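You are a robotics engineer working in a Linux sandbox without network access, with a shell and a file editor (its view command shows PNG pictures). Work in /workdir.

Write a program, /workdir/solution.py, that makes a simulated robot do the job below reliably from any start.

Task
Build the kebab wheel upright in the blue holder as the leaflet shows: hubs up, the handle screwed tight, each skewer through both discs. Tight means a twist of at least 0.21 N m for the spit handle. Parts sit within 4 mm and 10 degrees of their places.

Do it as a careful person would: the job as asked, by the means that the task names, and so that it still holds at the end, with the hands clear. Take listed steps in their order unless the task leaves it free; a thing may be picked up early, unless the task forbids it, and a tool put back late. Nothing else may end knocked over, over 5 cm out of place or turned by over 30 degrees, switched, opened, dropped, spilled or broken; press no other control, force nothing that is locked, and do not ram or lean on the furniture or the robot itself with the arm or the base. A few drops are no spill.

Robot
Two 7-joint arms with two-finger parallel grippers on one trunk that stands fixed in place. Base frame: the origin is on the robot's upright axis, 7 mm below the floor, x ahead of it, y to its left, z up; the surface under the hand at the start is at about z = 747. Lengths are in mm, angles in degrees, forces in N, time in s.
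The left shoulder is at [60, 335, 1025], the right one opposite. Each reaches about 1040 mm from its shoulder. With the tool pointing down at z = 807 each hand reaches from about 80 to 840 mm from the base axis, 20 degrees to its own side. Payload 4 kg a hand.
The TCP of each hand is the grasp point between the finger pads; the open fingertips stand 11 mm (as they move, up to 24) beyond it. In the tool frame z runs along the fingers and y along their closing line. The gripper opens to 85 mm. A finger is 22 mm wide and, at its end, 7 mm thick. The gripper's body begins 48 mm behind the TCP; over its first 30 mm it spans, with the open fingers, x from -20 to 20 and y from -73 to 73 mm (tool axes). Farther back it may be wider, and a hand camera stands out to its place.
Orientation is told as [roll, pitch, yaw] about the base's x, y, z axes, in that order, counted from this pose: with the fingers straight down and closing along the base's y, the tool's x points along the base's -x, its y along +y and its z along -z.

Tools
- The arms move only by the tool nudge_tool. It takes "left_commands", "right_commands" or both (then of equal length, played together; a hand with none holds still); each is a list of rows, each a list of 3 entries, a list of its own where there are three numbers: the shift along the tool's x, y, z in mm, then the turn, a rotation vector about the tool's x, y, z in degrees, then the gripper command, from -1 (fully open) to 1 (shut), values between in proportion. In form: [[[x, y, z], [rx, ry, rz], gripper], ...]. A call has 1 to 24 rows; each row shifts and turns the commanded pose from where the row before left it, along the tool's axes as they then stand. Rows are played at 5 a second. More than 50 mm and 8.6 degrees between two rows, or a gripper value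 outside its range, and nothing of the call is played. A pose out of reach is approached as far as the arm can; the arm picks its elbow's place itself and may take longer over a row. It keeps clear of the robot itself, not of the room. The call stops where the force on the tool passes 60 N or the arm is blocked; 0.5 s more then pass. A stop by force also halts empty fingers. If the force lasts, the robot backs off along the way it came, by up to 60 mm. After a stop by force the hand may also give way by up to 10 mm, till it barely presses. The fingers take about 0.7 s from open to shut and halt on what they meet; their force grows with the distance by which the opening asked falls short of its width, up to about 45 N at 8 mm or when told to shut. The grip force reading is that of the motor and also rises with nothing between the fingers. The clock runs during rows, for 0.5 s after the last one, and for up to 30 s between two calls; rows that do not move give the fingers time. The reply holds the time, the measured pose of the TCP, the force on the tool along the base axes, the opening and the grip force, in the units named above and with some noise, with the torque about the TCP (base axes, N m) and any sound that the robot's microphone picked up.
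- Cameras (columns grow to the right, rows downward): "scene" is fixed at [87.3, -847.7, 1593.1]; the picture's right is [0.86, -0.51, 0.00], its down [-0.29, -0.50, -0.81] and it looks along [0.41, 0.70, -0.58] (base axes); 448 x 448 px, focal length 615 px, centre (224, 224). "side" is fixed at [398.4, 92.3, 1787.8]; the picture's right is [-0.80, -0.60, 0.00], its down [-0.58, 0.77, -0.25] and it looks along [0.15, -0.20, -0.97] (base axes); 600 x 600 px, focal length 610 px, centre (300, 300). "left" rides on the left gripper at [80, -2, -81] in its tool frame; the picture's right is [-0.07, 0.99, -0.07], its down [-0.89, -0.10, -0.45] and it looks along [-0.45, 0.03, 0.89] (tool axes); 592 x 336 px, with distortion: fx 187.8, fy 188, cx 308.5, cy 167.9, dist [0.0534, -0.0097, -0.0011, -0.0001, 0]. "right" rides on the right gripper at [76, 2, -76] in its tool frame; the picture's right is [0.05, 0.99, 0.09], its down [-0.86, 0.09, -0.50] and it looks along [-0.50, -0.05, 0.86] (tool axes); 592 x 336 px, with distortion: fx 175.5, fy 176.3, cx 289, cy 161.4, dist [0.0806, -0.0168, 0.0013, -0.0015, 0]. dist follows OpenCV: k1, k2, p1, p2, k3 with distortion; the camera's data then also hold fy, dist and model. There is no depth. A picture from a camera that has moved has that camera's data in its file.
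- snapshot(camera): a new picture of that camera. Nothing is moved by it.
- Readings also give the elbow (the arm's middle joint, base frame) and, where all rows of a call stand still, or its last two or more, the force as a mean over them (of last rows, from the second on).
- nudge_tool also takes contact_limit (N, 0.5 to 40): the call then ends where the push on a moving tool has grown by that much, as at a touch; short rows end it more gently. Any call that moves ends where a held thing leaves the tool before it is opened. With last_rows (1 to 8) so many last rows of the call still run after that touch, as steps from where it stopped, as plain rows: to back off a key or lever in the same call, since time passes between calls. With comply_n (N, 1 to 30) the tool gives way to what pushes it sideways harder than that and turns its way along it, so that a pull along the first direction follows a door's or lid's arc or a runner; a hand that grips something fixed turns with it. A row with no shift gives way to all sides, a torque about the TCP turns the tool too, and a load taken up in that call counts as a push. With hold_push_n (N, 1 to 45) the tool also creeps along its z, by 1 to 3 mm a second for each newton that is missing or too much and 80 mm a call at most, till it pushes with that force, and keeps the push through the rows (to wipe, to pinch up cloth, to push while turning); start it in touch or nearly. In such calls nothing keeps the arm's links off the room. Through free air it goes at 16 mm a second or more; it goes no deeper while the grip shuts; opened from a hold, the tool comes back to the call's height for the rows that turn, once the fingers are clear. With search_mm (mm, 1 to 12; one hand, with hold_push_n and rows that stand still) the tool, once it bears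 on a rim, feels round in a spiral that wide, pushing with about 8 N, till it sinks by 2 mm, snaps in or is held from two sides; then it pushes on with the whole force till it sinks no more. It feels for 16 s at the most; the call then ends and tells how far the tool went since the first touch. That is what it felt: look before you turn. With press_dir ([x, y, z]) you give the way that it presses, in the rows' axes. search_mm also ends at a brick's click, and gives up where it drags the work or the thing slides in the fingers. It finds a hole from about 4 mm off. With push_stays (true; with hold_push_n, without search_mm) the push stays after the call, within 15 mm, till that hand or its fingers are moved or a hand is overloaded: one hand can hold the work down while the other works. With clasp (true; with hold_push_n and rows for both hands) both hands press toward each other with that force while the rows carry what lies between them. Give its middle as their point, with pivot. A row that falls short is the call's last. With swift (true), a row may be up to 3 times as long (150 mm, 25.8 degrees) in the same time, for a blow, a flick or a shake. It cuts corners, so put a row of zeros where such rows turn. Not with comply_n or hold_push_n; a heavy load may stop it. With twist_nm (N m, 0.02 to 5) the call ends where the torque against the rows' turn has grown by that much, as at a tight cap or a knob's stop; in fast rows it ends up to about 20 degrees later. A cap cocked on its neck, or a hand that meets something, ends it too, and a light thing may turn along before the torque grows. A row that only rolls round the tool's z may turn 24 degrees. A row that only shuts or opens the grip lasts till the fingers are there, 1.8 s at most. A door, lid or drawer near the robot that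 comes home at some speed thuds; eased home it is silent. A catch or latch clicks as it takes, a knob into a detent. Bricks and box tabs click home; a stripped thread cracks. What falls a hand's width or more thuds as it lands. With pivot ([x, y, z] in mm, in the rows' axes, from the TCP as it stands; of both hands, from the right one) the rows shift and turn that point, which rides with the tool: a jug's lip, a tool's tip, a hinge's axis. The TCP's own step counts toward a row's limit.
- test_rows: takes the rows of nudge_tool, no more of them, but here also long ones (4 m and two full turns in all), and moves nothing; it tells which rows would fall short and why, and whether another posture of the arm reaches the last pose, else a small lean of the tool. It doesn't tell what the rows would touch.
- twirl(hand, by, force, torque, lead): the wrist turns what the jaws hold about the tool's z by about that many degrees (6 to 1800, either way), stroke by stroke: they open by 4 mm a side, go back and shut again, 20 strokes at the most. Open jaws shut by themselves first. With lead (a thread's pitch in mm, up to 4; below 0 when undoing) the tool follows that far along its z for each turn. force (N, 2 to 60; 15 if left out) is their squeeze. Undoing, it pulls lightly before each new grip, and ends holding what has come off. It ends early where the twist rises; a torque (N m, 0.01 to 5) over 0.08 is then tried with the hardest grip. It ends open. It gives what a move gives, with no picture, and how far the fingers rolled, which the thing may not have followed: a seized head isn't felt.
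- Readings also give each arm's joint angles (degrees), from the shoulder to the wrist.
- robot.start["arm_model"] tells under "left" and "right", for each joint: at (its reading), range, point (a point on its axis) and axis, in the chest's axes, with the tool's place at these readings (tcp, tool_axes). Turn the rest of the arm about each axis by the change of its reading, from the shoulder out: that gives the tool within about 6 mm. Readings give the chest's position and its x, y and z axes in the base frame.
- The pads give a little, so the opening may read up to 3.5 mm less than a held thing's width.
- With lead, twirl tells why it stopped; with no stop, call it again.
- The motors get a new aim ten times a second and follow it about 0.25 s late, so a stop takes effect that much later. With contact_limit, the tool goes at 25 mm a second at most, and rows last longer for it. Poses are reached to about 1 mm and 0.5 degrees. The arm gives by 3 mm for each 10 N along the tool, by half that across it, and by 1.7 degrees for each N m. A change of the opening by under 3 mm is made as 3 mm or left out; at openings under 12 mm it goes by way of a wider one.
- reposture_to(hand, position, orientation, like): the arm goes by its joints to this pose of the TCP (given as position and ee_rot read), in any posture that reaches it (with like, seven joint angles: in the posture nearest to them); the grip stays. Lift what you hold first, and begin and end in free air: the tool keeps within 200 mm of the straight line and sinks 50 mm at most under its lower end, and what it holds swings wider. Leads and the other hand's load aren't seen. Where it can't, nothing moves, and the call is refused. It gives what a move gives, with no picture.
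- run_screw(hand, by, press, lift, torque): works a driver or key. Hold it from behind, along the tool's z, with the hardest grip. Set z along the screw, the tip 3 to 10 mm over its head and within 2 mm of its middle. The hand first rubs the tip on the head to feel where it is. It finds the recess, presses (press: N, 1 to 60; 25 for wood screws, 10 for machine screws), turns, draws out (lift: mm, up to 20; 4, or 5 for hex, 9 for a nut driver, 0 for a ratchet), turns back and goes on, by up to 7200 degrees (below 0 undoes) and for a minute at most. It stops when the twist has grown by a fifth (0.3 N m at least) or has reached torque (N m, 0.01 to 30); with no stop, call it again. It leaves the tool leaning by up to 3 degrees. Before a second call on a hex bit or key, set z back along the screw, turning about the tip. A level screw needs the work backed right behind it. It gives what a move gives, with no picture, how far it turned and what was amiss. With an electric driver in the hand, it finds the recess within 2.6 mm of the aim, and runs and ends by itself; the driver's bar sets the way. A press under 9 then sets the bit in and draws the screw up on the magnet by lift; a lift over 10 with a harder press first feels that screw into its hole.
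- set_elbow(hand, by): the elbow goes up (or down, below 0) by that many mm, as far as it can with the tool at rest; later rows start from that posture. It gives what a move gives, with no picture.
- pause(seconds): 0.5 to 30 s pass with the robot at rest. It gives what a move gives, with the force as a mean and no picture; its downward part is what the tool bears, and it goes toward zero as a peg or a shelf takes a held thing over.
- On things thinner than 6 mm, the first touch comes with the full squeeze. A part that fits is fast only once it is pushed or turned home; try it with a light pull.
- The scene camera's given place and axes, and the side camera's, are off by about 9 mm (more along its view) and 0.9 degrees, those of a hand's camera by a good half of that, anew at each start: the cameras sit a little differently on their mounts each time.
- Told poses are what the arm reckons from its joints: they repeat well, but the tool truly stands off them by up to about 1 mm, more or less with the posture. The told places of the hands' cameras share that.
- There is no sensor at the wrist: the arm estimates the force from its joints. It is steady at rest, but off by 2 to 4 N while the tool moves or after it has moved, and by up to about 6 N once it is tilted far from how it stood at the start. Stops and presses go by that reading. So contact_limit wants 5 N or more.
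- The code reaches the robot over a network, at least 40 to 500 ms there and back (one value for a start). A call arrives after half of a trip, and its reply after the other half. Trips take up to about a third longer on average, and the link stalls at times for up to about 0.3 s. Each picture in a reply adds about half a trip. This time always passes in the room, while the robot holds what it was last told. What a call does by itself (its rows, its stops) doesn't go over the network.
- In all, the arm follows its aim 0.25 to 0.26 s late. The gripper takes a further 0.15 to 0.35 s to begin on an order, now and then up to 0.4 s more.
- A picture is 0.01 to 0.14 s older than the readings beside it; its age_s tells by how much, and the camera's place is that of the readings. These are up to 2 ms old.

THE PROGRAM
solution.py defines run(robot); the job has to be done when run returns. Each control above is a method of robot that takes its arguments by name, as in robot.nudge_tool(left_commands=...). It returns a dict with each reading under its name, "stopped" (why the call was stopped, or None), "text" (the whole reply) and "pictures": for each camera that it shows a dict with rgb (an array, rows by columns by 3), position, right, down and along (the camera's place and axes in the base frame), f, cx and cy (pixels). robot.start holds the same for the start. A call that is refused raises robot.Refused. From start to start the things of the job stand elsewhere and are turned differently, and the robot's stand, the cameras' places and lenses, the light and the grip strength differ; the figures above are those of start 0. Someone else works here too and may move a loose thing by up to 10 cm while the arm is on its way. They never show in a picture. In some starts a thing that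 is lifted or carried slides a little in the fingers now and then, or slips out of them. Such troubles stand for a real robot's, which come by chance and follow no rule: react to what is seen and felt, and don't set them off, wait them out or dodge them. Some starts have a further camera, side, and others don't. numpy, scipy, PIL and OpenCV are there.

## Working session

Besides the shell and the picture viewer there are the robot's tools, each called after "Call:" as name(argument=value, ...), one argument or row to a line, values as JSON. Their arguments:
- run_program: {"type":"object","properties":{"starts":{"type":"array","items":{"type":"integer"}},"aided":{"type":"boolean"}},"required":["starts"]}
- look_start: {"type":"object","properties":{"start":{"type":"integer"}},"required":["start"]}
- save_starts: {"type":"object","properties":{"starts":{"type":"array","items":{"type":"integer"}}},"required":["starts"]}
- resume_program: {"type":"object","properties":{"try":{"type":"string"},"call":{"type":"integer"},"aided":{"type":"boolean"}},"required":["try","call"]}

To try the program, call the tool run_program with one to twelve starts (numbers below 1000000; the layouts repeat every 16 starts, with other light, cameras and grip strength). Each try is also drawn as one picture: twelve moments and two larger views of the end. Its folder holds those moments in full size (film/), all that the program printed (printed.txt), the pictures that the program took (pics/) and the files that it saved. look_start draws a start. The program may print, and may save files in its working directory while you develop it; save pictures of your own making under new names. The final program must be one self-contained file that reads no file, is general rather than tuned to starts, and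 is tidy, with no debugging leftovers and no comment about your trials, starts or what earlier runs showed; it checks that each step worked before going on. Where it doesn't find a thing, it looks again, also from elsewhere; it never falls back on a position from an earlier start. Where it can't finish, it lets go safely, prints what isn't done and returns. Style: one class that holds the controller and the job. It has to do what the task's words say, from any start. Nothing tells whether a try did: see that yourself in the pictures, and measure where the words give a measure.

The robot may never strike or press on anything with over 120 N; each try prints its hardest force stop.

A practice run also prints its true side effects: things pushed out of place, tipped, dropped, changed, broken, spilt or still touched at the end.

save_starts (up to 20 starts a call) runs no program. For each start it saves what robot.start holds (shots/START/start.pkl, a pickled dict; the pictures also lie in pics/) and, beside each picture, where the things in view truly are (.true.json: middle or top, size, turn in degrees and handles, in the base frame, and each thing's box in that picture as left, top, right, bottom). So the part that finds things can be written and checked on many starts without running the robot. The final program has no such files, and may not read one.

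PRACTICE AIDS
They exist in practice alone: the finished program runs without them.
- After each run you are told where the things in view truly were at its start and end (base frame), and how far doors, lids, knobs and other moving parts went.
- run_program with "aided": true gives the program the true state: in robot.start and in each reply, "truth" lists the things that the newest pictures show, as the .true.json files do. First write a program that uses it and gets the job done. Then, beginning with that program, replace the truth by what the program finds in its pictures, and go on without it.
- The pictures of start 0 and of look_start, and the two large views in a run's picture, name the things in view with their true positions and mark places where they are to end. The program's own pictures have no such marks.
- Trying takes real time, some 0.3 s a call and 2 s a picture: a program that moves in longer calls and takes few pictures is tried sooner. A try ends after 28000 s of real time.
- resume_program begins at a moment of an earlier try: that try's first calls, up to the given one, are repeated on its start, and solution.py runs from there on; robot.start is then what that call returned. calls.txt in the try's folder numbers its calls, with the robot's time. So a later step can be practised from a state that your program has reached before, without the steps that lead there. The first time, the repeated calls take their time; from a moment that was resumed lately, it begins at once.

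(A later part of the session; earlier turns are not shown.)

```bash
cd /workdir && cat src/a_geom.py src/b_things.py src/c_arm.py
```

```text
"""Builds the kebab wheel in the blue holder with two arms and their hand cameras.

Things are found and measured by fitting their known outlines to the edges in
the pictures. Lengths are in mm, angles in degrees, poses are 4 x 4 matrices.
"""
import itertools
from functools import lru_cache
from types import SimpleNamespace as Record

import cv2
import numpy as np
from numpy.linalg import inv, norm
from scipy.spatial import ConvexHull
from scipy.spatial.transform import Rotation

X, Y, Z = np.eye(3)


# ---------------------------------------------------------------- geometry

def unit(v):
    return v / np.maximum(norm(v, axis=-1, keepdims=True), 1e-9)


def heading(v):
    return np.degrees(np.arctan2(v[1], v[0]))


def toward(azimuth, elevation=0.0):
    a, e = np.radians([azimuth, elevation])
    return np.array([np.cos(a) * np.cos(e), np.sin(a) * np.cos(e), np.sin(e)])


def wrap(angle, period=360.0):
    return (angle + period / 2) % period - period / 2


def angle_between(a, b):
    return np.degrees(np.arccos(np.clip(unit(a) @ unit(b), -1, 1)))


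def shift(v):
    pose = np.eye(4)
    pose[:3, 3] = v
    return pose


def turn(rotvec, about=(0, 0, 0)):
    pose = np.eye(4)
    pose[:3, :3] = cv2.Rodrigues(np.radians(np.asarray(rotvec, float)))[0]
    pose[:3, 3] = about - pose[:3, :3] @ about
    return pose


def turn_of(pose):
    return Rotation.from_matrix(pose[..., :3, :3]).as_rotvec(degrees=True)


def frame(origin, z, x):
    """The pose at origin with the given z axis and its x axis as near to x as can be."""
    pose = shift(origin)
    z = unit(np.asarray(z, float))
    y = unit(np.cross(z, x))
    pose[:3, :3] = np.column_stack([np.cross(y, z), y, z])
    return pose


def moved(pose, points):
    return np.asarray(points) @ pose[:3, :3].T + pose[:3, 3]


def leaning(azimuth, tilt, roll=0.0):
    """A tool whose wrist leans toward azimuth; without roll its camera is on that side."""
    return turn(Z * azimuth) @ turn(Y * tilt) @ turn(Z * roll) @ turn(X * 180)


def ring(radius, z, sides=32, at=(0, 0), phase=0.0):
    a = np.radians(phase + np.arange(sides) * 360 / sides)
    return np.column_stack([at[0] + radius * np.cos(a), at[1] + radius * np.sin(a), np.full(sides, z)])


def lathe(*profile, **how):
    """The corners of a convex body of rotation or prism, from (radius, z) pairs."""
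    return np.vstack([ring(radius, z, **how) for radius, z in profile])


def grid(*axes):
    return np.stack(np.meshgrid(*axes, indexing="ij"), -1).reshape(-1, len(axes)).astype(float)


def solid(corners):
    centre = (corners.min(0) + corners.max(0)) / 2
    return Record(planes=np.unique(ConvexHull(corners).equations.round(5), axis=0), corners=corners,
                  centre=centre, radius=norm(corners - centre, axis=1).max())


def outside(body, points):
    """How far points lie outside a convex solid, at least."""
    return (points @ body.planes[:, :3].T + body.planes[:, 3]).max(-1)


def shape(bodies, holes=(), step=1.5):
    """Convex solids and points along their edges; holes are (rim corners, face normal)."""
    def along(a, b, first, second, sharp, index):
        count = max(1, round(norm(b - a) / step))
        return [[*(a + (b - a) * (i + 0.5) / count), *unit(b - a), *first, *second, sharp, index]
                for i in range(count)]

    solids, rows = [solid(corners) for corners in bodies], []
    for index, corners in enumerate(bodies):
        hull = ConvexHull(corners)
        for face, k in itertools.product(range(hull.nsimplex), range(3)):
            first, second = hull.equations[[face, hull.neighbors[face, k]], :3]
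            if face < hull.neighbors[face, k] and first @ second < 0.9999:
                ends = corners[np.delete(hull.simplices[face], k)]
                rows += along(*ends, first, second, first @ second < 0.6, index)
    rows = np.array(rows)
    aside = 0.3 * unit(rows[:, 6:9] - rows[:, 9:12])
    free = [(rows[:, 13] == index) | (outside(body, rows[:, :3] + sign * aside) > 0)
            for index, body in enumerate(solids) for sign in (1, -1)]
    rows = rows[np.all(free, 0)].tolist()
    for corners, normal in holes:
        for a, b in zip(corners, np.roll(corners, 1, 0)):
            rows += along(a, b, normal, normal, True, -1)
    rows = np.array(rows)
    return Record(solids=solids, points=rows[:, :3], tangents=rows[:, 3:6], first=rows[:, 6:9],
                  second=rows[:, 9:12], sharp=rows[:, 12] > 0, body=rows[:, 13].astype(int))


# ---------------------------------------------------------------- the things

HOLE_CIRCLE = [46 * toward(60 * i) for i in range(6)]
SOCKET_MOUTH, SOCKET_FLOOR = 46.0, 9.0
COLLAR_TOP, PLATE = 58.0, 2.5
SKEWER_SHAFT = 135.0


def kind(name, bodies, holes=(), step=1.5, period=0, **facts):
    """A sort of thing. Its z axis runs from its foot to its top; it repeats every period degrees."""
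    return Record(name=name, period=period, length=max(corners[:, 2].max() for corners in bodies),
                  **vars(shape(bodies, holes, step)), **facts)


def turned(pose, end, step):
    return [turn(Z * yaw) @ pose for yaw in np.arange(0, end, step)]


def lying(height, middle, slope=0.0):
    return frame(Z * height, toward(0, slope), Y) @ shift(-Z * middle)


HOLDER = kind(
    "holder", [grid([-50, 50], [-32, 32], [0, 9]), lathe((20, 9), (20, SOCKET_MOUTH))],
    [(ring(7.5, SOCKET_MOUTH, 6), Z), (ring(20.1, 9), Z)], period=180,
    colour="blue", spots=grid([-40, 40], [-15, 15], [9]), rests=turned(np.eye(4), 180, 10))
ROD = kind(
    "spit rod", [lathe((4.6, 0), (7, 2.5), (7, 190.5), (4.4, 194.5), sides=6),
                 lathe((12.8, 49), (12.8, COLLAR_TOP)), lathe((3.8, 194.5), (3.8, 209), (1.8, 212), sides=16)],
    period=60, colour="brass", spots=grid([-6, 6], [-4, 4], [53.5]), width=12,
    rests=turned(lying(24.5, 106), 360, 4))
DISC = kind(
    "skewer disc", [lathe((43.1, 0), (43.1, PLATE), sides=48), lathe((12, PLATE), (12, 19))]
    + [lathe((11.5, 0), (11.5, PLATE), sides=24, at=at) for at in HOLE_CIRCLE],
    [(ring(7.5, 19, 6), Z), (ring(7.5, 0, 6), -Z)]
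    + [(ring(3.45, z, 14, at), face) for at in HOLE_CIRCLE for z, face in ((PLATE, Z), (0, -Z))],
    period=60, colour="steel", spots=ring(30, PLATE, 8), width=24, rests=turned(np.eye(4), 60, 7.5))
SLEEVE = kind(
    "spacer sleeve", [lathe((10.4, 0), (10.4, 100))], [(ring(7.8, 100), Z), (ring(7.8, 0), -Z)],
    colour="brass", spots=grid([0], [0], range(10, 91, 20)), width=21, rests=[shift(Z * 8)])
HANDLE = kind(
    "spit handle", [lathe((12.8, 0), (14.7, 4), (14.7, 40.5), (11.6, 45), sides=8, phase=22.5)], period=45,
    colour="black", spots=grid([-6, 6], [0], [8, 22, 36]), width=27, rests=turned(lying(13.7, 22.5), 180, 15))
SKEWER = kind(
    "kebab skewer", [lathe((6.4, SKEWER_SHAFT), (6.4, 167), (4.6, 170), sides=24),
                     lathe((0.5, 0), (2, 7), (2, SKEWER_SHAFT), sides=12)],
    colour="maroon", spots=grid([0], [0], [146, 154, 162]), width=13, rests=[shift(Z * 6)])
BLOCK = kind("skewer block", [grid([-65, 65], [-43, 43], [0, 50.5])], step=3, period=180, colour=None)
CRADLE = kind(
    "rod rest", [grid([-97, 97], [-21.6, 21.6], [0, 6])]
    + [grid([x - 5.8, x + 5.8], [side * 11.6, side * 21.6], [6, 24]) for x in (-85.4, 62.4) for side in (1, -1)],
    step=2, period=360, colour=None)
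PEG = kind("sleeve peg", [lathe((21.7, 0), (21.7, 8)), lathe((6, 8), (6, 50))], colour=None)
LEAFLET = kind(
    "leaflet", [np.vstack([grid([0, 190], [-210, 210], [0]), grid([134], [-210, 210], [265])])], step=6,
    period=360, colour="steel", spots=moved(turn(Y * 26.8), grid([0], range(-190, 191, 76), [10, 60, 150])),
    rests=turned(turn(Z * -20), 41, 2))


# ---------------------------------------------------------------- the arms

WRIST, UPPER_ARM, FOREARM = 309.3, 421.0, 314.5
STRETCH, FOLD = 722.0, 290.0
FULLY_OPEN = 85.0


def fingertip(opening):
    """How far the fingertips stand beyond the TCP."""
    return np.sqrt(57.15 ** 2 - (opening / 2 - 5.2) ** 2) - 32.7


@lru_cache(None)
def gripper(opening):
    """The hand in its tool frame: convex solids, and balls that cover them."""
    y, tip = opening / 2, fingertip(opening)
    pad = grid([-11, 11], [y, y + 7.5], [tip - 38, tip])
    back = np.vstack([grid([-11, 11], [y + 7, y + 14], [tip - 38, tip - 12]), grid([-11, 11], [y + 7], [tip - 5])])
    links = np.vstack([grid([-14, 14], [y, y + 16], [tip - 37]), grid([-14, 14], [y + 33], [tip - 45]),
                       grid([-20, 20], [y - 1, y + 14], [tip - 46]), grid([-20, 20], [5, 20], [-85]),
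                       grid([-14, 14], [45, 66 + y / 6], [tip - 90, tip - 103])])
    bodies = [(corners * [1, side, 1], spacing, radius) for side in (1, -1)
              for corners, spacing, radius in ((pad, 7.6, 0), (back, 9, 1), (links, 14, 3))]
    bodies += [(grid([-21, 21], [-43, 43], [-100, -48]), 13, 2), (grid([38, 110], [-27, 27], [-125, -72]), 18, 4),
               (grid([-58, -30], [-24, 24], [-125, -80]), 18, 4), (grid([30, 88], [-50, 50], [-178, -143]), 20, 5)]
    solids, balls = [], [[0, 0, z, 41] for z in range(-115, -300, -25)] + [[0, 0, -95, 36]]
    for corners, spacing, radius in bodies:
        solids.append(solid(corners))
        inner = grid(*(np.linspace(a, b, int(np.ceil((b - a) / spacing)) + 1)
                       for a, b in zip(corners.min(0), corners.max(0))))
        depth = -outside(solids[-1], inner)
        skin = np.unique(np.vstack([corners, inner[(depth > -3) & (depth < 0.6 * spacing)]]), axis=0)
        balls += np.column_stack([skin, np.full(len(skin), radius)]).tolist()
    solids.append(solid(lathe((41, -85), (45, -350), sides=10)))
    return Record(solids=solids, balls=np.array(balls))


OPEN_PADS = kind("finger pads", [grid([-11, 11], [side * 41.4, side * 49.4], [-18, 8]) for side in (1, -1)], step=1,
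                 colour=None)


def linkage(model, chest):
    """The arm's joints in the base frame."""
    axes = unit(np.array(model["axis"])) @ chest[:3, :3].T
    x, _, z = model["tool_axes"]
    points = moved(chest, model["point"])
    return Record(axes=axes, points=points, at=np.array(model["at"]), limits=np.array(model["range"]).T,
                  tool=chest @ frame(model["tcp"], z, x), shoulder=points[1])


def forward(links, joints):
    """The tool's pose, and each joint's place and axis, at these joint angles."""
    pose, points, axes = np.eye(4), [], []
    for axis, point, angle in zip(links.axes, links.points, joints - links.at):
        points.append(pose[:3, :3] @ point + pose[:3, 3])
        axes.append(pose[:3, :3] @ axis)
        pose = pose @ turn(axis * angle, point)
    return pose @ links.tool, np.array(points), np.array(axes)


def postures(links, joints, path):
    """The joint angles that the arm goes through along a path, or None if it would fall short."""
    low, high = links.limits + [[4], [-4]]
    low, high, result = np.minimum(low, joints), np.maximum(high, joints), []
    for goal in path:
        for _ in range(7):
            pose, points, axes = forward(links, joints)
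            error = np.r_[(goal[:3, 3] - pose[:3, 3]) / 500, cv2.Rodrigues(goal[:3, :3] @ pose[:3, :3].T)[0][:, 0]]
            if norm(error) < 0.003:
                break
            slopes = np.vstack([np.cross(axes, pose[:3, 3] - points).T / 500, axes.T])
            for _ in range(3):
                step = np.degrees(slopes.T @ np.linalg.solve(slopes @ slopes.T + 1e-4 * np.eye(6), error))
                stuck = (joints + step < low) | (joints + step > high)
                if not stuck.any():
                    break
                slopes[:, stuck] = 0
            joints = np.clip(joints + step / max(1, abs(step).max() / 12), low, high)
        else:
            return None
        result.append(joints)
    return result


def wrist_of(pose):
    return pose[..., :3, 3] - WRIST * pose[..., :3, 2]


def strain(links, poses):
    """How awkward tool poses are with the elbow up: 0 is easy, infinite is out of reach."""
    span = wrist_of(poses) - links.shoulder
    length, ahead = norm(span, axis=-1), unit(span)
    reach = (UPPER_ARM ** 2 - FOREARM ** 2 + length ** 2) / (2 * length)
    rise = np.sqrt(np.maximum(UPPER_ARM ** 2 - reach ** 2, 0))
    forearm = unit(span - reach[..., None] * ahead - rise[..., None] * unit(Z - ahead[..., 2:] * ahead))
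    bend = np.degrees(np.arccos(np.clip((forearm * poses[..., :3, 2]).sum(-1), -1, 1)))
    cost = (np.maximum(length - 670, 0) / 40) ** 2 + (np.maximum(370 - length, 0) / 60) ** 2 \
        + (np.maximum(bend - 90, 0) / 15) ** 2
    return np.where((length > STRETCH) | (length < FOLD) | (bend > 110), np.inf, cost)


def glide(start, goal, long_way=False, stride=24.0, swing=7.0):
    """Poses from start to goal: the TCP on a straight line, the roll either way round."""
    change = inv(start) @ goal
    x, y, z, w = Rotation.from_matrix(change[:3, :3]).as_quat()
    roll = wrap(2 * np.degrees(np.arctan2(z, w)))
    tilt = turn_of(change @ turn(-Z * roll))
    roll -= long_way * np.copysign(360, roll)
    count = int(max(norm(change[:3, 3]) / stride, np.hypot(norm(tilt) * 1.4, roll) / swing)) + 1
    return [start @ shift(change[:3, 3] * u) @ turn(tilt * u) @ turn(Z * roll * u)
            for u in np.arange(1, count + 1) / count]


def clearance(balls, things):
    """The least gap between each set of balls (x, y, z, radius) and the things, up to 40 mm."""
    flat = balls.reshape(-1, 4)
    gaps = np.full(len(flat), 40.0)
    for thing in things:
        centres = np.array([body.centre for body in thing.kind.solids])
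        size = max(norm(body.centre - centres[0]) + body.radius for body in thing.kind.solids)
        offset = flat[:, :3] - moved(thing.pose, centres[0])
        near = np.flatnonzero(np.einsum("ij,ij->i", offset, offset) < (size + flat[:, 3] + 40) ** 2)
        local = moved(inv(thing.pose), flat[near, :3])
        for body in thing.kind.solids if len(near) else ():
            gap = norm(local - body.centre, axis=1) - body.radius
            close = gap - flat[near, 3] < 25
            gap[close] = np.maximum(gap[close], outside(body, local[close]))
            gaps[near] = np.minimum(gaps[near], gap - flat[near, 3])
    return gaps.reshape(balls.shape[:-1]).min(-1)


def carried(poses, balls):
    """Balls given in the tool frame, at each of the poses."""
    poses = np.asarray(poses)
    centres = balls[:, :3] @ poses[:, :3, :3].transpose(0, 2, 1) + poses[:, None, :3, 3]
    return np.concatenate([centres, np.broadcast_to(balls[:, 3:], (len(poses), len(balls), 1))], -1)
```

```bash
cd /workdir && cat src/d_vision.py
```

```text
# ---------------------------------------------------------------- vision

QUARTER_TURN = np.array([[0, 1], [-1, 0]])
DIRECTIONS = 8


def lens(picture):
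    return np.array([[picture["f"], 0, picture["cx"]], [0, picture.get("fy", picture["f"]), picture["cy"]], [0, 0, 1]])


def view_of(picture, arm, stances):
    """A hand camera's picture without distortion, with where both hands stood."""
    matrix, size = lens(picture), picture["rgb"].shape[1::-1]
    source = cv2.initUndistortRectifyMap(matrix, np.array(picture.get("dist", np.zeros(5)), float), None, matrix,
                                         size, cv2.CV_32FC2)[0]
    rgb = cv2.remap(picture["rgb"], source, None, cv2.INTER_CUBIC, borderMode=cv2.BORDER_REPLICATE)
    framed = np.pad(((source > 3) & (source < np.array(size) - 4)).all(2)[3:-3, 3:-3], 3)
    return Record(rgb=rgb, framed=framed, lens=matrix, hand=arm.name, mount=arm.mount, stances=stances, maps={})


def camera(view):
    return view.stances[view.hand].pose @ view.mount.pose


def placed(view, thing):
    """The thing's pose when the view was taken; a held thing's own pose is in the tool frame."""
    return view.stances[thing.hand].pose @ thing.pose if thing.hand else thing.pose


def project(view, points):
    rays = moved(inv(camera(view)), points) @ view.lens.T
    return rays[..., :2] / np.maximum(rays[..., 2:], 1)


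def pixel_index(view, pixels):
    height, width = view.framed.shape
    return (np.clip(pixels[..., 1] + 0.5, 0, height - 1).astype(np.int32) * width
            + np.clip(pixels[..., 0] + 0.5, 0, width - 1).astype(np.int32))


def sample(image, pixels):
    return cv2.remap(image, pixels.astype(np.float32), None, cv2.INTER_CUBIC, borderMode=cv2.BORDER_REPLICATE)


def blurred(image, sigma):
    return cv2.GaussianBlur(image.astype(np.float32), (0, 0), sigma)


def kept(function):
    """Computes a map of a view only once."""
    def lookup(view, *how):
        key = function.__name__, how
        if key not in view.maps:
            view.maps[key] = function(view, *how)
        return view.maps[key]
    return lookup


@kept
def light(view):
    return blurred((view.rgb / 255) ** 2.2, 0.6)


@kept
def uncovered(view):
    """The pixels that show the room and not a hand."""
    mask = view.framed.astype(np.uint8)
    for stance in view.stances.values():
        for body in gripper(stance.opening).solids:
            corners = moved(stance.pose, body.corners)
            ahead = moved(inv(camera(view)), corners)[:, 2] > 8
            if ahead.mean() > 0.7:
                hull = cv2.convexHull(project(view, corners[ahead]).astype(np.int32))
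                cv2.fillConvexPoly(mask, hull, 0)
    return cv2.erode(mask, np.ones((9, 9), np.uint8)).astype(np.float32)


@kept
def edge_maps(view, slack):
    """For each direction, how much more than by chance there is an edge within slack pixels."""
    image = blurred(np.log(view.rgb + 40.0), 0.9)
    dx, dy = (cv2.Sobel(image, cv2.CV_32F, *order, scale=1 / 8) for order in ((1, 0), (0, 1)))
    dx, dy = (d + 1.5 * (d - d.mean(2, keepdims=True)) for d in (dx, dy))
    slopes = [norm(dx * np.cos(a) + dy * np.sin(a), axis=2) for a in np.arange(DIRECTIONS) * np.pi / DIRECTIONS]
    maps = []
    for index, slope in enumerate(slopes):
        strength = np.maximum(slope - 1.5 * slopes[index - DIRECTIONS // 2] - 0.008, 0)
        strength = strength / (cv2.dilate(strength, np.ones((5, 5))) + 0.04)
        strength = cv2.dilate(strength, cv2.getStructuringElement(cv2.MORPH_ELLIPSE, (2 * slack + 1,) * 2))
        maps.append((strength - cv2.blur(strength, (25, 25))) * view.framed)
    return np.array(maps, np.float32).ravel()


@kept
def colour_map(view, colour):
    """From 0 to 1, how well each pixel suits a colour, judged against the bench's own."""
    image = blurred(view.rgb, 0.8) + 4
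    bench = np.median(image[uncovered(view) > 0], 0)
    red, green, blue = np.moveaxis(np.log(image), 2, 0)
    warmth, bench_warmth = red - blue, np.log(bench[0] / bench[2])
    shade = np.log(image.max(2) / bench.max())
    suits = {"blue": -warmth / 0.3 - 0.5,
             "steel": np.minimum(2.2 - 3 * abs(warmth) / max(bench_warmth, 0.3), 3 * shade + 2.5),
             "brass": np.minimum((warmth - bench_warmth) / 0.3, (green - blue) / 0.25 - 1.2),
             "black": np.minimum(-2.5 * shade - 1, 2.5 - 3 * abs(warmth)),
             "maroon": np.minimum((red - green) / 0.15 - 1.5, np.minimum((red + blue - 2 * green) / 0.15 + 0.6,
                                                                        0.7 - 3 * shade))}[colour]
    return (np.clip(suits, 0, 1) * uncovered(view)).astype(np.float32).ravel()


def hidden(eye, points, blockers):
    """Which points are covered from the eye by (solids, pose, margin) blockers."""
    covered = np.zeros(len(points), bool)
    for solids, pose, margin in blockers:
        back = inv(pose)
        local = moved(back, points)
        rays = moved(back, eye) - local
        for body in solids:
            nearest = np.clip(((body.centre - local) * rays).sum(1) / (rays * rays).sum(1), 0, 1)
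            near = ~covered & (norm(local + nearest[:, None] * rays - body.centre, axis=1) < body.radius + margin)
            if near.any():
                depth = margin - local[near] @ body.planes[:, :3].T - body.planes[:, 3]
                rate = rays[near] @ body.planes[:, :3].T + 1e-9
                covered[near] = np.where(rate < 0, depth / rate, 0).max(1, initial=0) \
                    < np.where(rate > 0, depth / rate, 1).min(1, initial=1)
    return covered


def contour(view, model, pose, most, blockers=None):
    """Up to so many points of the model's edges as the view sees them, their pixels and normals."""
    eye = camera(view)[:3, 3]
    rays = moved(inv(pose), eye) - model.points
    first, second = (np.einsum("ij,ij->i", rays, face) > 0 for face in (model.first, model.second))
    chosen = np.flatnonzero((first != second) | (model.sharp & first))
    chosen = chosen[np.linspace(0, len(chosen) - 1, min(most, len(chosen))).astype(int)]
    points = moved(pose, model.points[chosen])
    if blockers is not None:
        seen = view.framed.ravel()[pixel_index(view, project(view, points))]
        seen[seen] = ~hidden(eye, points[seen], [(model.solids, pose, -0.05), *blockers])
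        chosen, points = chosen[seen], points[seen]
    pixels = project(view, points)
    normals = unit(project(view, points + 0.1 * model.tangents[chosen] @ pose[:3, :3].T) - pixels) @ QUARTER_TURN
    return points, pixels, normals


def blockers_of(view, thing, things):
    """All that may cover the thing in the view."""
    if thing.kind is OPEN_PADS:
        backs = [grid([-14, 14], [side * 50, side * 62], [-30, 0]) for side in (1, -1)]
        faces = [grid([10, 12], [side * 40, side * 43], [-30, 7]) for side in (1, -1)]
        return [([solid(c) for c in (*backs, *faces, grid([-12, 12], [-60, 60], [-19, -17]))], placed(view, thing), 0)]
    return [(other.kind.solids, placed(view, other), -0.3) for other in things if other is not thing] \
        + [(gripper(stance.opening).solids, stance.pose, 2.0) for stance in view.stances.values()]


def scores(view, model, pose, offsets, slack, most, blockers=None):
    """How well the view shows the model at the pose plus each offset, and what share of it is in sight."""
    points, _, normals = contour(view, model, pose, most, blockers)
    direction = np.round(np.arctan2(normals[:, 1], normals[:, 0]) / np.pi * DIRECTIONS).astype(int) % DIRECTIONS
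    to_pixels = (view.lens @ inv(camera(view))[:3]).astype(np.float32)
    steps = (offsets @ to_pixels[:, :3].T).astype(np.float32)

    def indices(spots):
        rays = steps[:, None] + (spots @ to_pixels[:, :3].T + to_pixels[:, 3]).astype(np.float32)
        return pixel_index(view, rays[..., :2] / np.maximum(rays[..., 2:], 1))

    index = indices(points)
    sight = uncovered(view).ravel()[index] if blockers is None else np.ones(index.shape, np.float32)
    score = (edge_maps(view, slack)[index + direction * view.framed.size] * sight).sum(1) / most
    if model.colour:
        weight = 0.25 if blockers is None else 0.05
        score += weight * colour_map(view, model.colour)[indices(moved(pose, model.spots))].mean(1)
    return score, sight.sum(1) / most


def snap(views, thing, things, poses, offsets, slack=0):
    """Moves the thing to the best of the poses and offsets, which are given in its parent frame."""
    total = np.zeros((len(poses), len(offsets)))
    for view in views:
        parent = view.stances[thing.hand].pose if thing.hand else np.eye(4)
        blockers = blockers_of(view, thing, things)
        for row, pose in zip(total, poses):
            row += scores(view, thing.kind, parent @ pose, offsets @ parent[:3, :3].T, slack, 300, blockers)[0]
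    best, step = np.unravel_index(total.argmax(), total.shape)
    thing.pose = shift(offsets[step]) @ poses[best]


def proposals(views, model, rests, low, high, floor, count):
    """The likeliest poses of a thing that rests on the bench between two corners."""
    upright = model.length > 90 and rests[0][2, 2] > 0.9 and model is not LEAFLET
    tile, step = (60, 3) if upright else (180, 5)
    offsets = grid(*[np.arange(-tile / 2, tile / 2, step)] * 2, [0])
    centres = grid(*(np.arange(a + tile / 2, b + tile / 2, tile) for a, b in zip(low, high)), [floor])
    found = []
    for centre, rest in itertools.product(centres, rests):
        pose = shift(centre) @ rest
        nearest = sorted(views, key=lambda view: norm(camera(view)[:3, 3] - centre)
                         + 400 * (1 - uncovered(view).ravel()[pixel_index(view, project(view, centre))]))
        score, sight = np.sum([scores(view, model, pose, offsets, 1, 48) for view in nearest[:4]], 0)
        score /= sight + 1
        for index in np.argsort(-score)[:12]:
            found.append((score[index], shift(offsets[index]) @ pose))
    chosen = []
    for score, pose in sorted(found, key=lambda item: -item[0]):
        if all(norm(moved(pose, model.spots.mean(0)) - moved(other, model.spots.mean(0))) > 20 for other in chosen):
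            chosen.append(pose)
            if len(chosen) == count:
                break
    return chosen


def edges_near(view, pixels, normals, reach):
    """For each pixel the way to the likeliest edge along its normal, and that edge's clearness from 0 to 1."""
    steps = np.arange(-reach - 1, reach + 1.01, 0.5)
    lines = pixels[:, None] + steps[:, None] * normals[:, None]
    left, middle, right = (sample(light(view), lines + side * (normals @ QUARTER_TURN)[:, None])
                           for side in (-1.2, 0, 1.2))
    profile = (left + middle + right) / 3
    gain = (np.maximum(profile.mean(1, keepdims=True), 0) + 0.015) ** -0.7
    slope = norm((profile[:, 2:] - profile[:, :-2]) * gain, axis=2)
    sideways = norm((left - right)[:, 2:-2] * gain, axis=2) / 2.4
    before, at, after = slope[:, :-2], slope[:, 1:-1], slope[:, 2:]
    strength = np.maximum(at - sideways - 0.015, 0) * ((at >= after) & (at > before))
    clear = strength / (strength + 0.06)
    best = np.arange(len(pixels)), (clear * np.exp(-0.5 * (steps[2:-2] / (0.6 * reach)) ** 2)).argmax(1)
    fraction = 0.25 * (before[best] - after[best]) / np.minimum(before[best] - 2 * at[best] + after[best], -1e-6)
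    return steps[2:-2][best[1]] + np.clip(fraction, -0.3, 0.3), clear[best]


def agreement(views, thing, things):
    """From 0 to 1, how much of the thing's visible outline lies on clear edges."""
    clear = [np.zeros(15)]
    for view in views:
        _, pixels, normals = contour(view, thing.kind, placed(view, thing), 300, blockers_of(view, thing, things))
        if len(pixels):
            way, clearness = edges_near(view, pixels, normals, 2)
            clear.append(clearness * np.exp(-0.5 * (way / 0.7) ** 2))
    return np.concatenate(clear).mean()


def loosely(holder, give, twist, pivot=None):
    """An unknown for fit: a pose that may shift and turn by about so much along its parent's axes."""
    spread = np.maximum(np.r_[np.broadcast_to(give, 3), np.broadcast_to(twist, 3)], 1e-3)
    pivot = holder.pose[:3, 3] if pivot is None else pivot
    return Record(holder=holder, start=holder.pose, pivot=np.array(pivot, float), spread=spread)


def fit(views, fitted, things, unknowns, reaches=(3, 2, 2)):
    """Adjusts the unknown poses (of things, hands and camera mounts) till the outlines lie on edges."""
    stiffness = np.concatenate([unknown.spread for unknown in unknowns]) ** -2.0
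    state = np.zeros(len(stiffness))
    for reach in reaches:
        slopes, ways, weights = [np.zeros((0, len(state)))], [[]], [[]]
        for view, thing in itertools.product(views, fitted):
            points, pixels, normals = contour(view, thing.kind, placed(view, thing), 500,
                                              blockers_of(view, thing, things))
            if not len(points):
                continue
            pull = np.column_stack([((project(view, points + 0.1 * axis) - pixels) * normals).sum(1) * 10
                                    for axis in (X, Y, Z)])
            stance, rows = view.stances[view.hand], np.zeros((len(points), len(state)))
            for index, unknown in enumerate(unknowns):
                holder = unknown.holder
                sign = (holder is thing) + (holder is view.stances.get(thing.hand)) \
                    - (holder is stance) - (holder is view.mount)
                if sign:
                    parent = view.stances[holder.hand].pose if holder.hand else np.eye(4)
                    lever = moved(inv(parent), points) - unknown.pivot - state[6 * index:6 * index + 3]
                    local = sign * pull @ parent[:3, :3]
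                    rows[:, 6 * index:6 * index + 6] = np.hstack([local, np.radians(np.cross(lever, local))])
            way, clearness = edges_near(view, pixels, normals, reach)
            slopes.append(rows)
            ways.append(way)
            weights.append(clearness ** 2 * np.minimum(norm(pull, axis=1), 1.5))
        slopes, ways, weights = np.vstack(slopes), np.concatenate(ways), np.concatenate(weights)
        step = np.zeros(len(state))
        for _ in range(6):
            trust = weights / (1 + ((ways - slopes @ step) / (reach / 4)) ** 2)
            step = np.linalg.solve((slopes.T * trust) @ slopes + np.diag(stiffness),
                                   slopes.T @ (trust * ways) - stiffness * state)
        state += step
        for unknown, change in zip(unknowns, state.reshape(-1, 6)):
            unknown.holder.pose = shift(change[:3]) @ turn(change[3:], unknown.pivot) @ unknown.start
```

```bash
cd /workdir && cat src/e_ctrl.py src/f_job.py src/z_run.py build.sh dev/rec.py dev/h_survey.py dev/fake.py
```

```text
# ---------------------------------------------------------------- the controller and the job

BENCH_GUESS = 742.0
SIDE_LIMIT = 545.0
SURVEY = [(430, 250, 280, 0), (560, 60, 260, 90), (680, 200, 260, 180), (650, 260, 260, 270)]


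class Trouble(Exception):
    """A step did not go as planned."""


class KebabWheel:
    def __init__(self, robot):
        self.robot = robot
        self.reading = robot.start
        x, _, z = self.reading["chest axes"]
        chest = frame(self.reading["chest position"], z, x)
        self.arms = [Record(name=name, side=side, links=linkage(robot.start["arm_model"][name], chest),
                            opening=FULLY_OPEN, load=None) for name, side in (("left", 1), ("right", -1))]
        for arm in self.arms:
            picture = robot.start["pictures"][arm.name]
            told = frame(picture["position"], picture["along"], picture["right"])
            arm.mount = Record(pose=inv(self.tool(arm)) @ told, hand=arm.name)
            arm.lens, arm.size = lens(picture), np.array(picture["rgb"].shape[1::-1])
            arm.home = shift([400, arm.side * 290, BENCH_GUESS + 330]) @ leaning(180 + arm.side * 35, 0)
        self.bench = BENCH_GUESS
        self.headroom = 200.0
        self.things = []
        self.holder = None

    # ------------------------------------------------------------ readings

    def tool(self, arm):
        pose = shift(self.reading[arm.name + "_position"])
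        pose[:3, :3] = Rotation.from_euler("xyz", self.reading[arm.name + "_ee_rot"], degrees=True).as_matrix()
        return pose @ turn(Y * 180)

    def joints(self, arm):
        return np.array(self.reading[arm.name + "_joint angles"], float)

    def width(self, arm):
        return float(np.clip(self.reading[arm.name + "_gripper_width"], 0, FULLY_OPEN))

    def other(self, arm):
        return self.arms[arm is self.arms[0]]

    def look(self, *arms):
        """Views from these hands' cameras, with both hands at rest."""
        stances = {arm.name: Record(pose=self.tool(arm), opening=round(self.width(arm)), hand=None)
                   for arm in self.arms}
        return [view_of(self.robot.snapshot(camera=arm.name)["pictures"][arm.name], arm, stances) for arm in arms]

    # ------------------------------------------------------------ moving

    def limbs(self, arm, joints):
        """Balls along the upper arm and the forearm."""
        points = forward(arm.links, joints)[1]
        line = np.vstack([np.linspace(points[1], points[3], 7)[2:], np.linspace(points[3], points[5], 8)[1:]])
        return np.column_stack([line, np.full(len(line), 56.0)])

    def gaps(self, arm, poses, opening=None, load=None, ignore=(), alone=False):
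        """The clearance of the hand, and of a load (kind, pose in the tool), at each pose."""
        balls = gripper(round(self.width(arm) if opening is None else opening)).balls
        if load:
            points = moved(load[1], load[0].points[::max(1, len(load[0].points) // 250)])
            balls = np.vstack([balls, np.column_stack([points, np.zeros(len(points))])])
        return self.room(arm, carried(poses, balls), ignore, alone)

    def room(self, arm, balls, ignore=(), alone=False):
        """The clearance of sets of balls from the bench, the things on it and, unless alone, the other arm."""
        things = [thing for thing in self.things if not thing.hand and not any(thing is it for it in ignore)]
        gaps = np.minimum(clearance(balls, things), (np.minimum(
            balls[..., 2] - self.bench - self.headroom, SIDE_LIMIT - abs(balls[..., 1])) - balls[..., 3]).min(-1))
        if not alone:
            other = self.other(arm)
            hand = [Record(kind=gripper(round(self.width(other))), pose=self.tool(other))]
            if other.load and not any(other.load is it for it in ignore):
                hand.append(Record(kind=other.load.kind, pose=self.tool(other) @ other.load.pose))
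            gaps = np.minimum(gaps, clearance(balls, hand) - 14)
            bulk = balls[:, balls[0, :, 3] > 3.5]
            for limb in self.limbs(other, self.joints(other)):
                gaps = np.minimum(gaps, (norm(bulk[..., :3] - limb[:3], axis=-1) - bulk[..., 3]).min(-1) - limb[3] - 14)
        return gaps

    def passable(self, arm, path, ignore=()):
        """Whether the arm can follow the path and keep its distance, less so close to the ends."""
        poses = [self.tool(arm), *path]
        between = [glide(a, b, stride=13, swing=4) for a, b in zip(poses, poses[1:])]
        poses = np.array([poses[0], *itertools.chain(*between)])
        gaps = self.gaps(arm, poses, load=arm.load and (arm.load.kind, arm.load.pose), ignore=ignore)
        steps = np.arange(len(poses))
        if (gaps < np.minimum(12, np.minimum(gaps[0] + 0.7 * steps, gaps[-1] + 0.7 * steps[::-1]) - 2)).any():
            return False
        joints = postures(arm.links, self.joints(arm), path)
        return bool(joints) and self.room(arm, np.array([self.limbs(arm, q) for q in joints[::-2]]), ignore).min() > 0

    def route(self, arm, goal, ignore=(), tries=40):
        """A free path to the goal: straight, else over or round what is in the way. None if there is none."""
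        def within_reach(pose):
            span = wrist_of(pose) - arm.links.shoulder
            level = np.sqrt(max((STRETCH - 15) ** 2 - span[2] ** 2, 1))
            return shift(np.r_[span[:2], 0] * min(0, level / norm(span[:2]) - 1)) @ pose

        def raised(pose, height):
            return within_reach(shift(Z * max(0, self.bench + height - pose[2, 3])) @ pose)

        start, chance = self.tool(arm), np.random.default_rng(0)
        ways = [long_way for long_way in (False, True)
                if postures(arm.links, self.joints(arm),
                            [within_reach(pose) for pose in glide(start, goal, long_way, 50, 12)] + [goal])]
        low = min(start[2, 3], goal[2, 3]) - self.bench
        for attempt, long_way in itertools.product(range(tries), ways):
            height = low + 50 * attempt if attempt < 8 else chance.uniform(low, 450)
            first, last = (raised(start, height), raised(goal, height)) if attempt else (start, goal)
            middle = glide(first, last, long_way)
            if attempt >= 8:
                middle = glide(first, last, long_way, stride=min(15, norm(last[:3, 3] - first[:3, 3]) / 14 + 1))
                bulge = chance.normal(0, 70, 3)
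                middle = [shift(bulge * np.sin(np.pi * (i + 1) / len(middle))) @ pose for i, pose in enumerate(middle)]
            stops = [start] + [first] * (attempt > 0) + [within_reach(pose) for pose in middle[:-1]] + [last, goal]
            path = [pose for a, b in zip(stops, stops[1:]) if not np.allclose(a, b) for pose in glide(a, b, False, 30, 8)]
            if self.passable(arm, path or [goal], ignore):
                return path or [goal]
        return None

    def play(self, arm, path, rest=2, **options):
        """Plays the poses as rows and waits so many rows more. Returns why it stopped early, if it did."""
        grip = float(1 - 2 * arm.opening / FULLY_OPEN)
        poses = [self.tool(arm), *path]
        poses += poses[-1:] * rest
        steps = [inv(a) @ b for a, b in zip(poses, poses[1:])]
        rows = [[step[:3, 3].round(3).tolist(), turn_of(step).round(4).tolist(), grip] for step in steps]
        for first in range(0, len(rows), 24):
            self.reading = self.robot.nudge_tool(**{arm.name + "_commands": rows[first:first + 24]}, **options)
            if self.reading["stopped"]:
                return self.reading["stopped"]
            if "out of reach" in self.reading["text"]:
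                raise Trouble(f"the {arm.name} hand fell short of its way")
        return None

    def follow(self, arm, path, **options):
        stop = self.play(arm, path, **options)
        if stop:
            raise Trouble(stop)

    def settle(self, arm, goal, tolerance=0.6, tries=3):
        """Takes up what is left of the way to a goal close by."""
        for _ in range(tries):
            error = inv(self.tool(arm)) @ goal
            if norm(error[:3, 3]) < tolerance and norm(turn_of(error)) < tolerance / 2:
                return
            self.follow(arm, glide(self.tool(arm), goal, stride=6, swing=2))

    def go(self, arm, goal, ignore=()):
        path = self.route(arm, goal, ignore)
        if not path:
            raise Trouble(f"the {arm.name} hand has no free way")
        self.follow(arm, path)

    def set_opening(self, arm, opening):
        arm.opening = float(np.clip(opening, 0, FULLY_OPEN))
        self.play(arm, [], rest=3)

    def park(self, arm):
        if norm(self.tool(arm)[:3, 3] - arm.home[:3, 3]) > 15:
            self.go(arm, arm.home)

    def sweep(self, arm, offset=(0, 0, 0)):
        """Views of the whole bench from above, with the camera turned all ways."""
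        views = []
        for x, y, height, roll in SURVEY:
            goal = shift(np.add([x, arm.side * y, self.bench + height], offset)) @ leaning(180 + arm.side * roll, 0)
            path = self.route(arm, goal, tries=8) if self.gaps(arm, [goal])[0] > 10 else None
            if path:
                self.follow(arm, path)
                views += self.look(arm)
        self.park(arm)
        return views


def run(robot):
    KebabWheel(robot).build()
#!/bin/bash
cd /workdir; cat src/*.py > main.py; cp main.py solution.py
if [ -n "$1" ]; then cat dev/rec.py "$@" >> solution.py; fi
python3 -m py_compile solution.py


# ======== DEV ONLY
import pickle, time, traceback
np.set_printoptions(suppress=True, precision=2, linewidth=200)
class Rec:
    def __init__(s, robot):
        s.r = robot; s.start = robot.start; s.Refused = robot.Refused; s.last = robot.start; s.n = 0; s.shots = []; s.calls = []
        s.truth = robot.start.get('truth'); s.t0 = time.time()
    def __getattr__(s, name):
        def call(**kw):
            r = getattr(s.r, name)(**kw); s.n += 1
            if name == 'snapshot':
                s.truth = r.get('truth')
                s.shots.append(dict(n=s.n, cam=kw['camera'], pic=r['pictures'][kw['camera']], truth=s.truth, reading={k: v for k, v in s.last.items() if k not in ('pictures', 'truth', 'arm_model', 'text')}))
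            elif 't' in r:
                s.last = r
            s.calls.append((s.n, name, {k: (len(v) if 'commands' in k else v) for k, v in kw.items()}, r['text']))
            if r['stopped'] or 'out of reach' in r['text'] or 'sound' in r['text'] or 'heard' in r['text']:
                print('   #%d' % s.n, name, [l[:170] for l in r['text'].split('\n') if any(w in l for w in ('stopped', 'reach', 'sound', 'heard'))] or r['stopped'])
            return r
        return call
    def save(s, **extra):
        pickle.dump(dict(start=s.start, shots=s.shots, calls=s.calls, **extra), open('log.pkl', 'wb'))
        print('real s', round(time.time() - s.t0), 'cpu', round(time.process_time()))
def run(robot):
    rec = Rec(robot); job = KebabWheel(rec)
    try:
        for arm in job.arms: job.park(arm)
        for arm in job.arms:
            print(len(job.sweep(arm)), job.joints(arm))
    finally:
        rec.save()
"""kinematic stand-in for the robot, to check planning code offline"""
import pickle, sys
sys.path.insert(0,'/workdir')
from main import *
class Fake:
    class Refused(Exception): pass
    def __init__(s,k):
        s.start=pickle.load(open(f'/workdir/shots/{k}/start.pkl','rb'));s.r=dict(s.start);s.job=KebabWheel(s);s.n=0;s.rows=0
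    def snapshot(s,camera): return dict(pictures={camera:s.start['pictures'][camera]},stopped=None,text='')
    def put(s,arm,pose,q):
        s.r=dict(s.r);s.r[arm.name+'_position']=pose[:3,3].tolist();s.r[arm.name+'_ee_rot']=Rotation.from_matrix((pose@turn(-Y*180))[:3,:3]).as_euler('xyz',degrees=True).tolist();s.r[arm.name+'_joint angles']=list(q)
    def nudge_tool(s,**kw):
        s.n+=1;s.r=dict(s.r,stopped=None,text='')
        for arm in s.job.arms:
            rows=kw.get(arm.name+'_commands')
            if not rows: continue
            assert 1<=len(rows)<=24;s.job.reading=s.r;pose=s.job.tool(arm);q=s.job.joints(arm)
            for d,r,g in rows:
                assert norm(d)<=50 and (norm(r)<=8.6 or norm(r[:2])+norm(d)==0 and norm(r)<=24) and -1<=g<=1,(d,r,g)
                p=pose@shift(d)@turn(r);qq=postures(Record(**{**vars(arm.links),'limits':arm.links.limits+[[-4],[4]]}),q,[p]);s.rows+=1
                if not qq: s.r['text']='out of reach';break
                pose,q=p,qq[0]
            s.put(arm,pose,q);s.r[arm.name+'_gripper_width']=max((1-g)/2*85,getattr(s,'minw',0))
        return s.r
```

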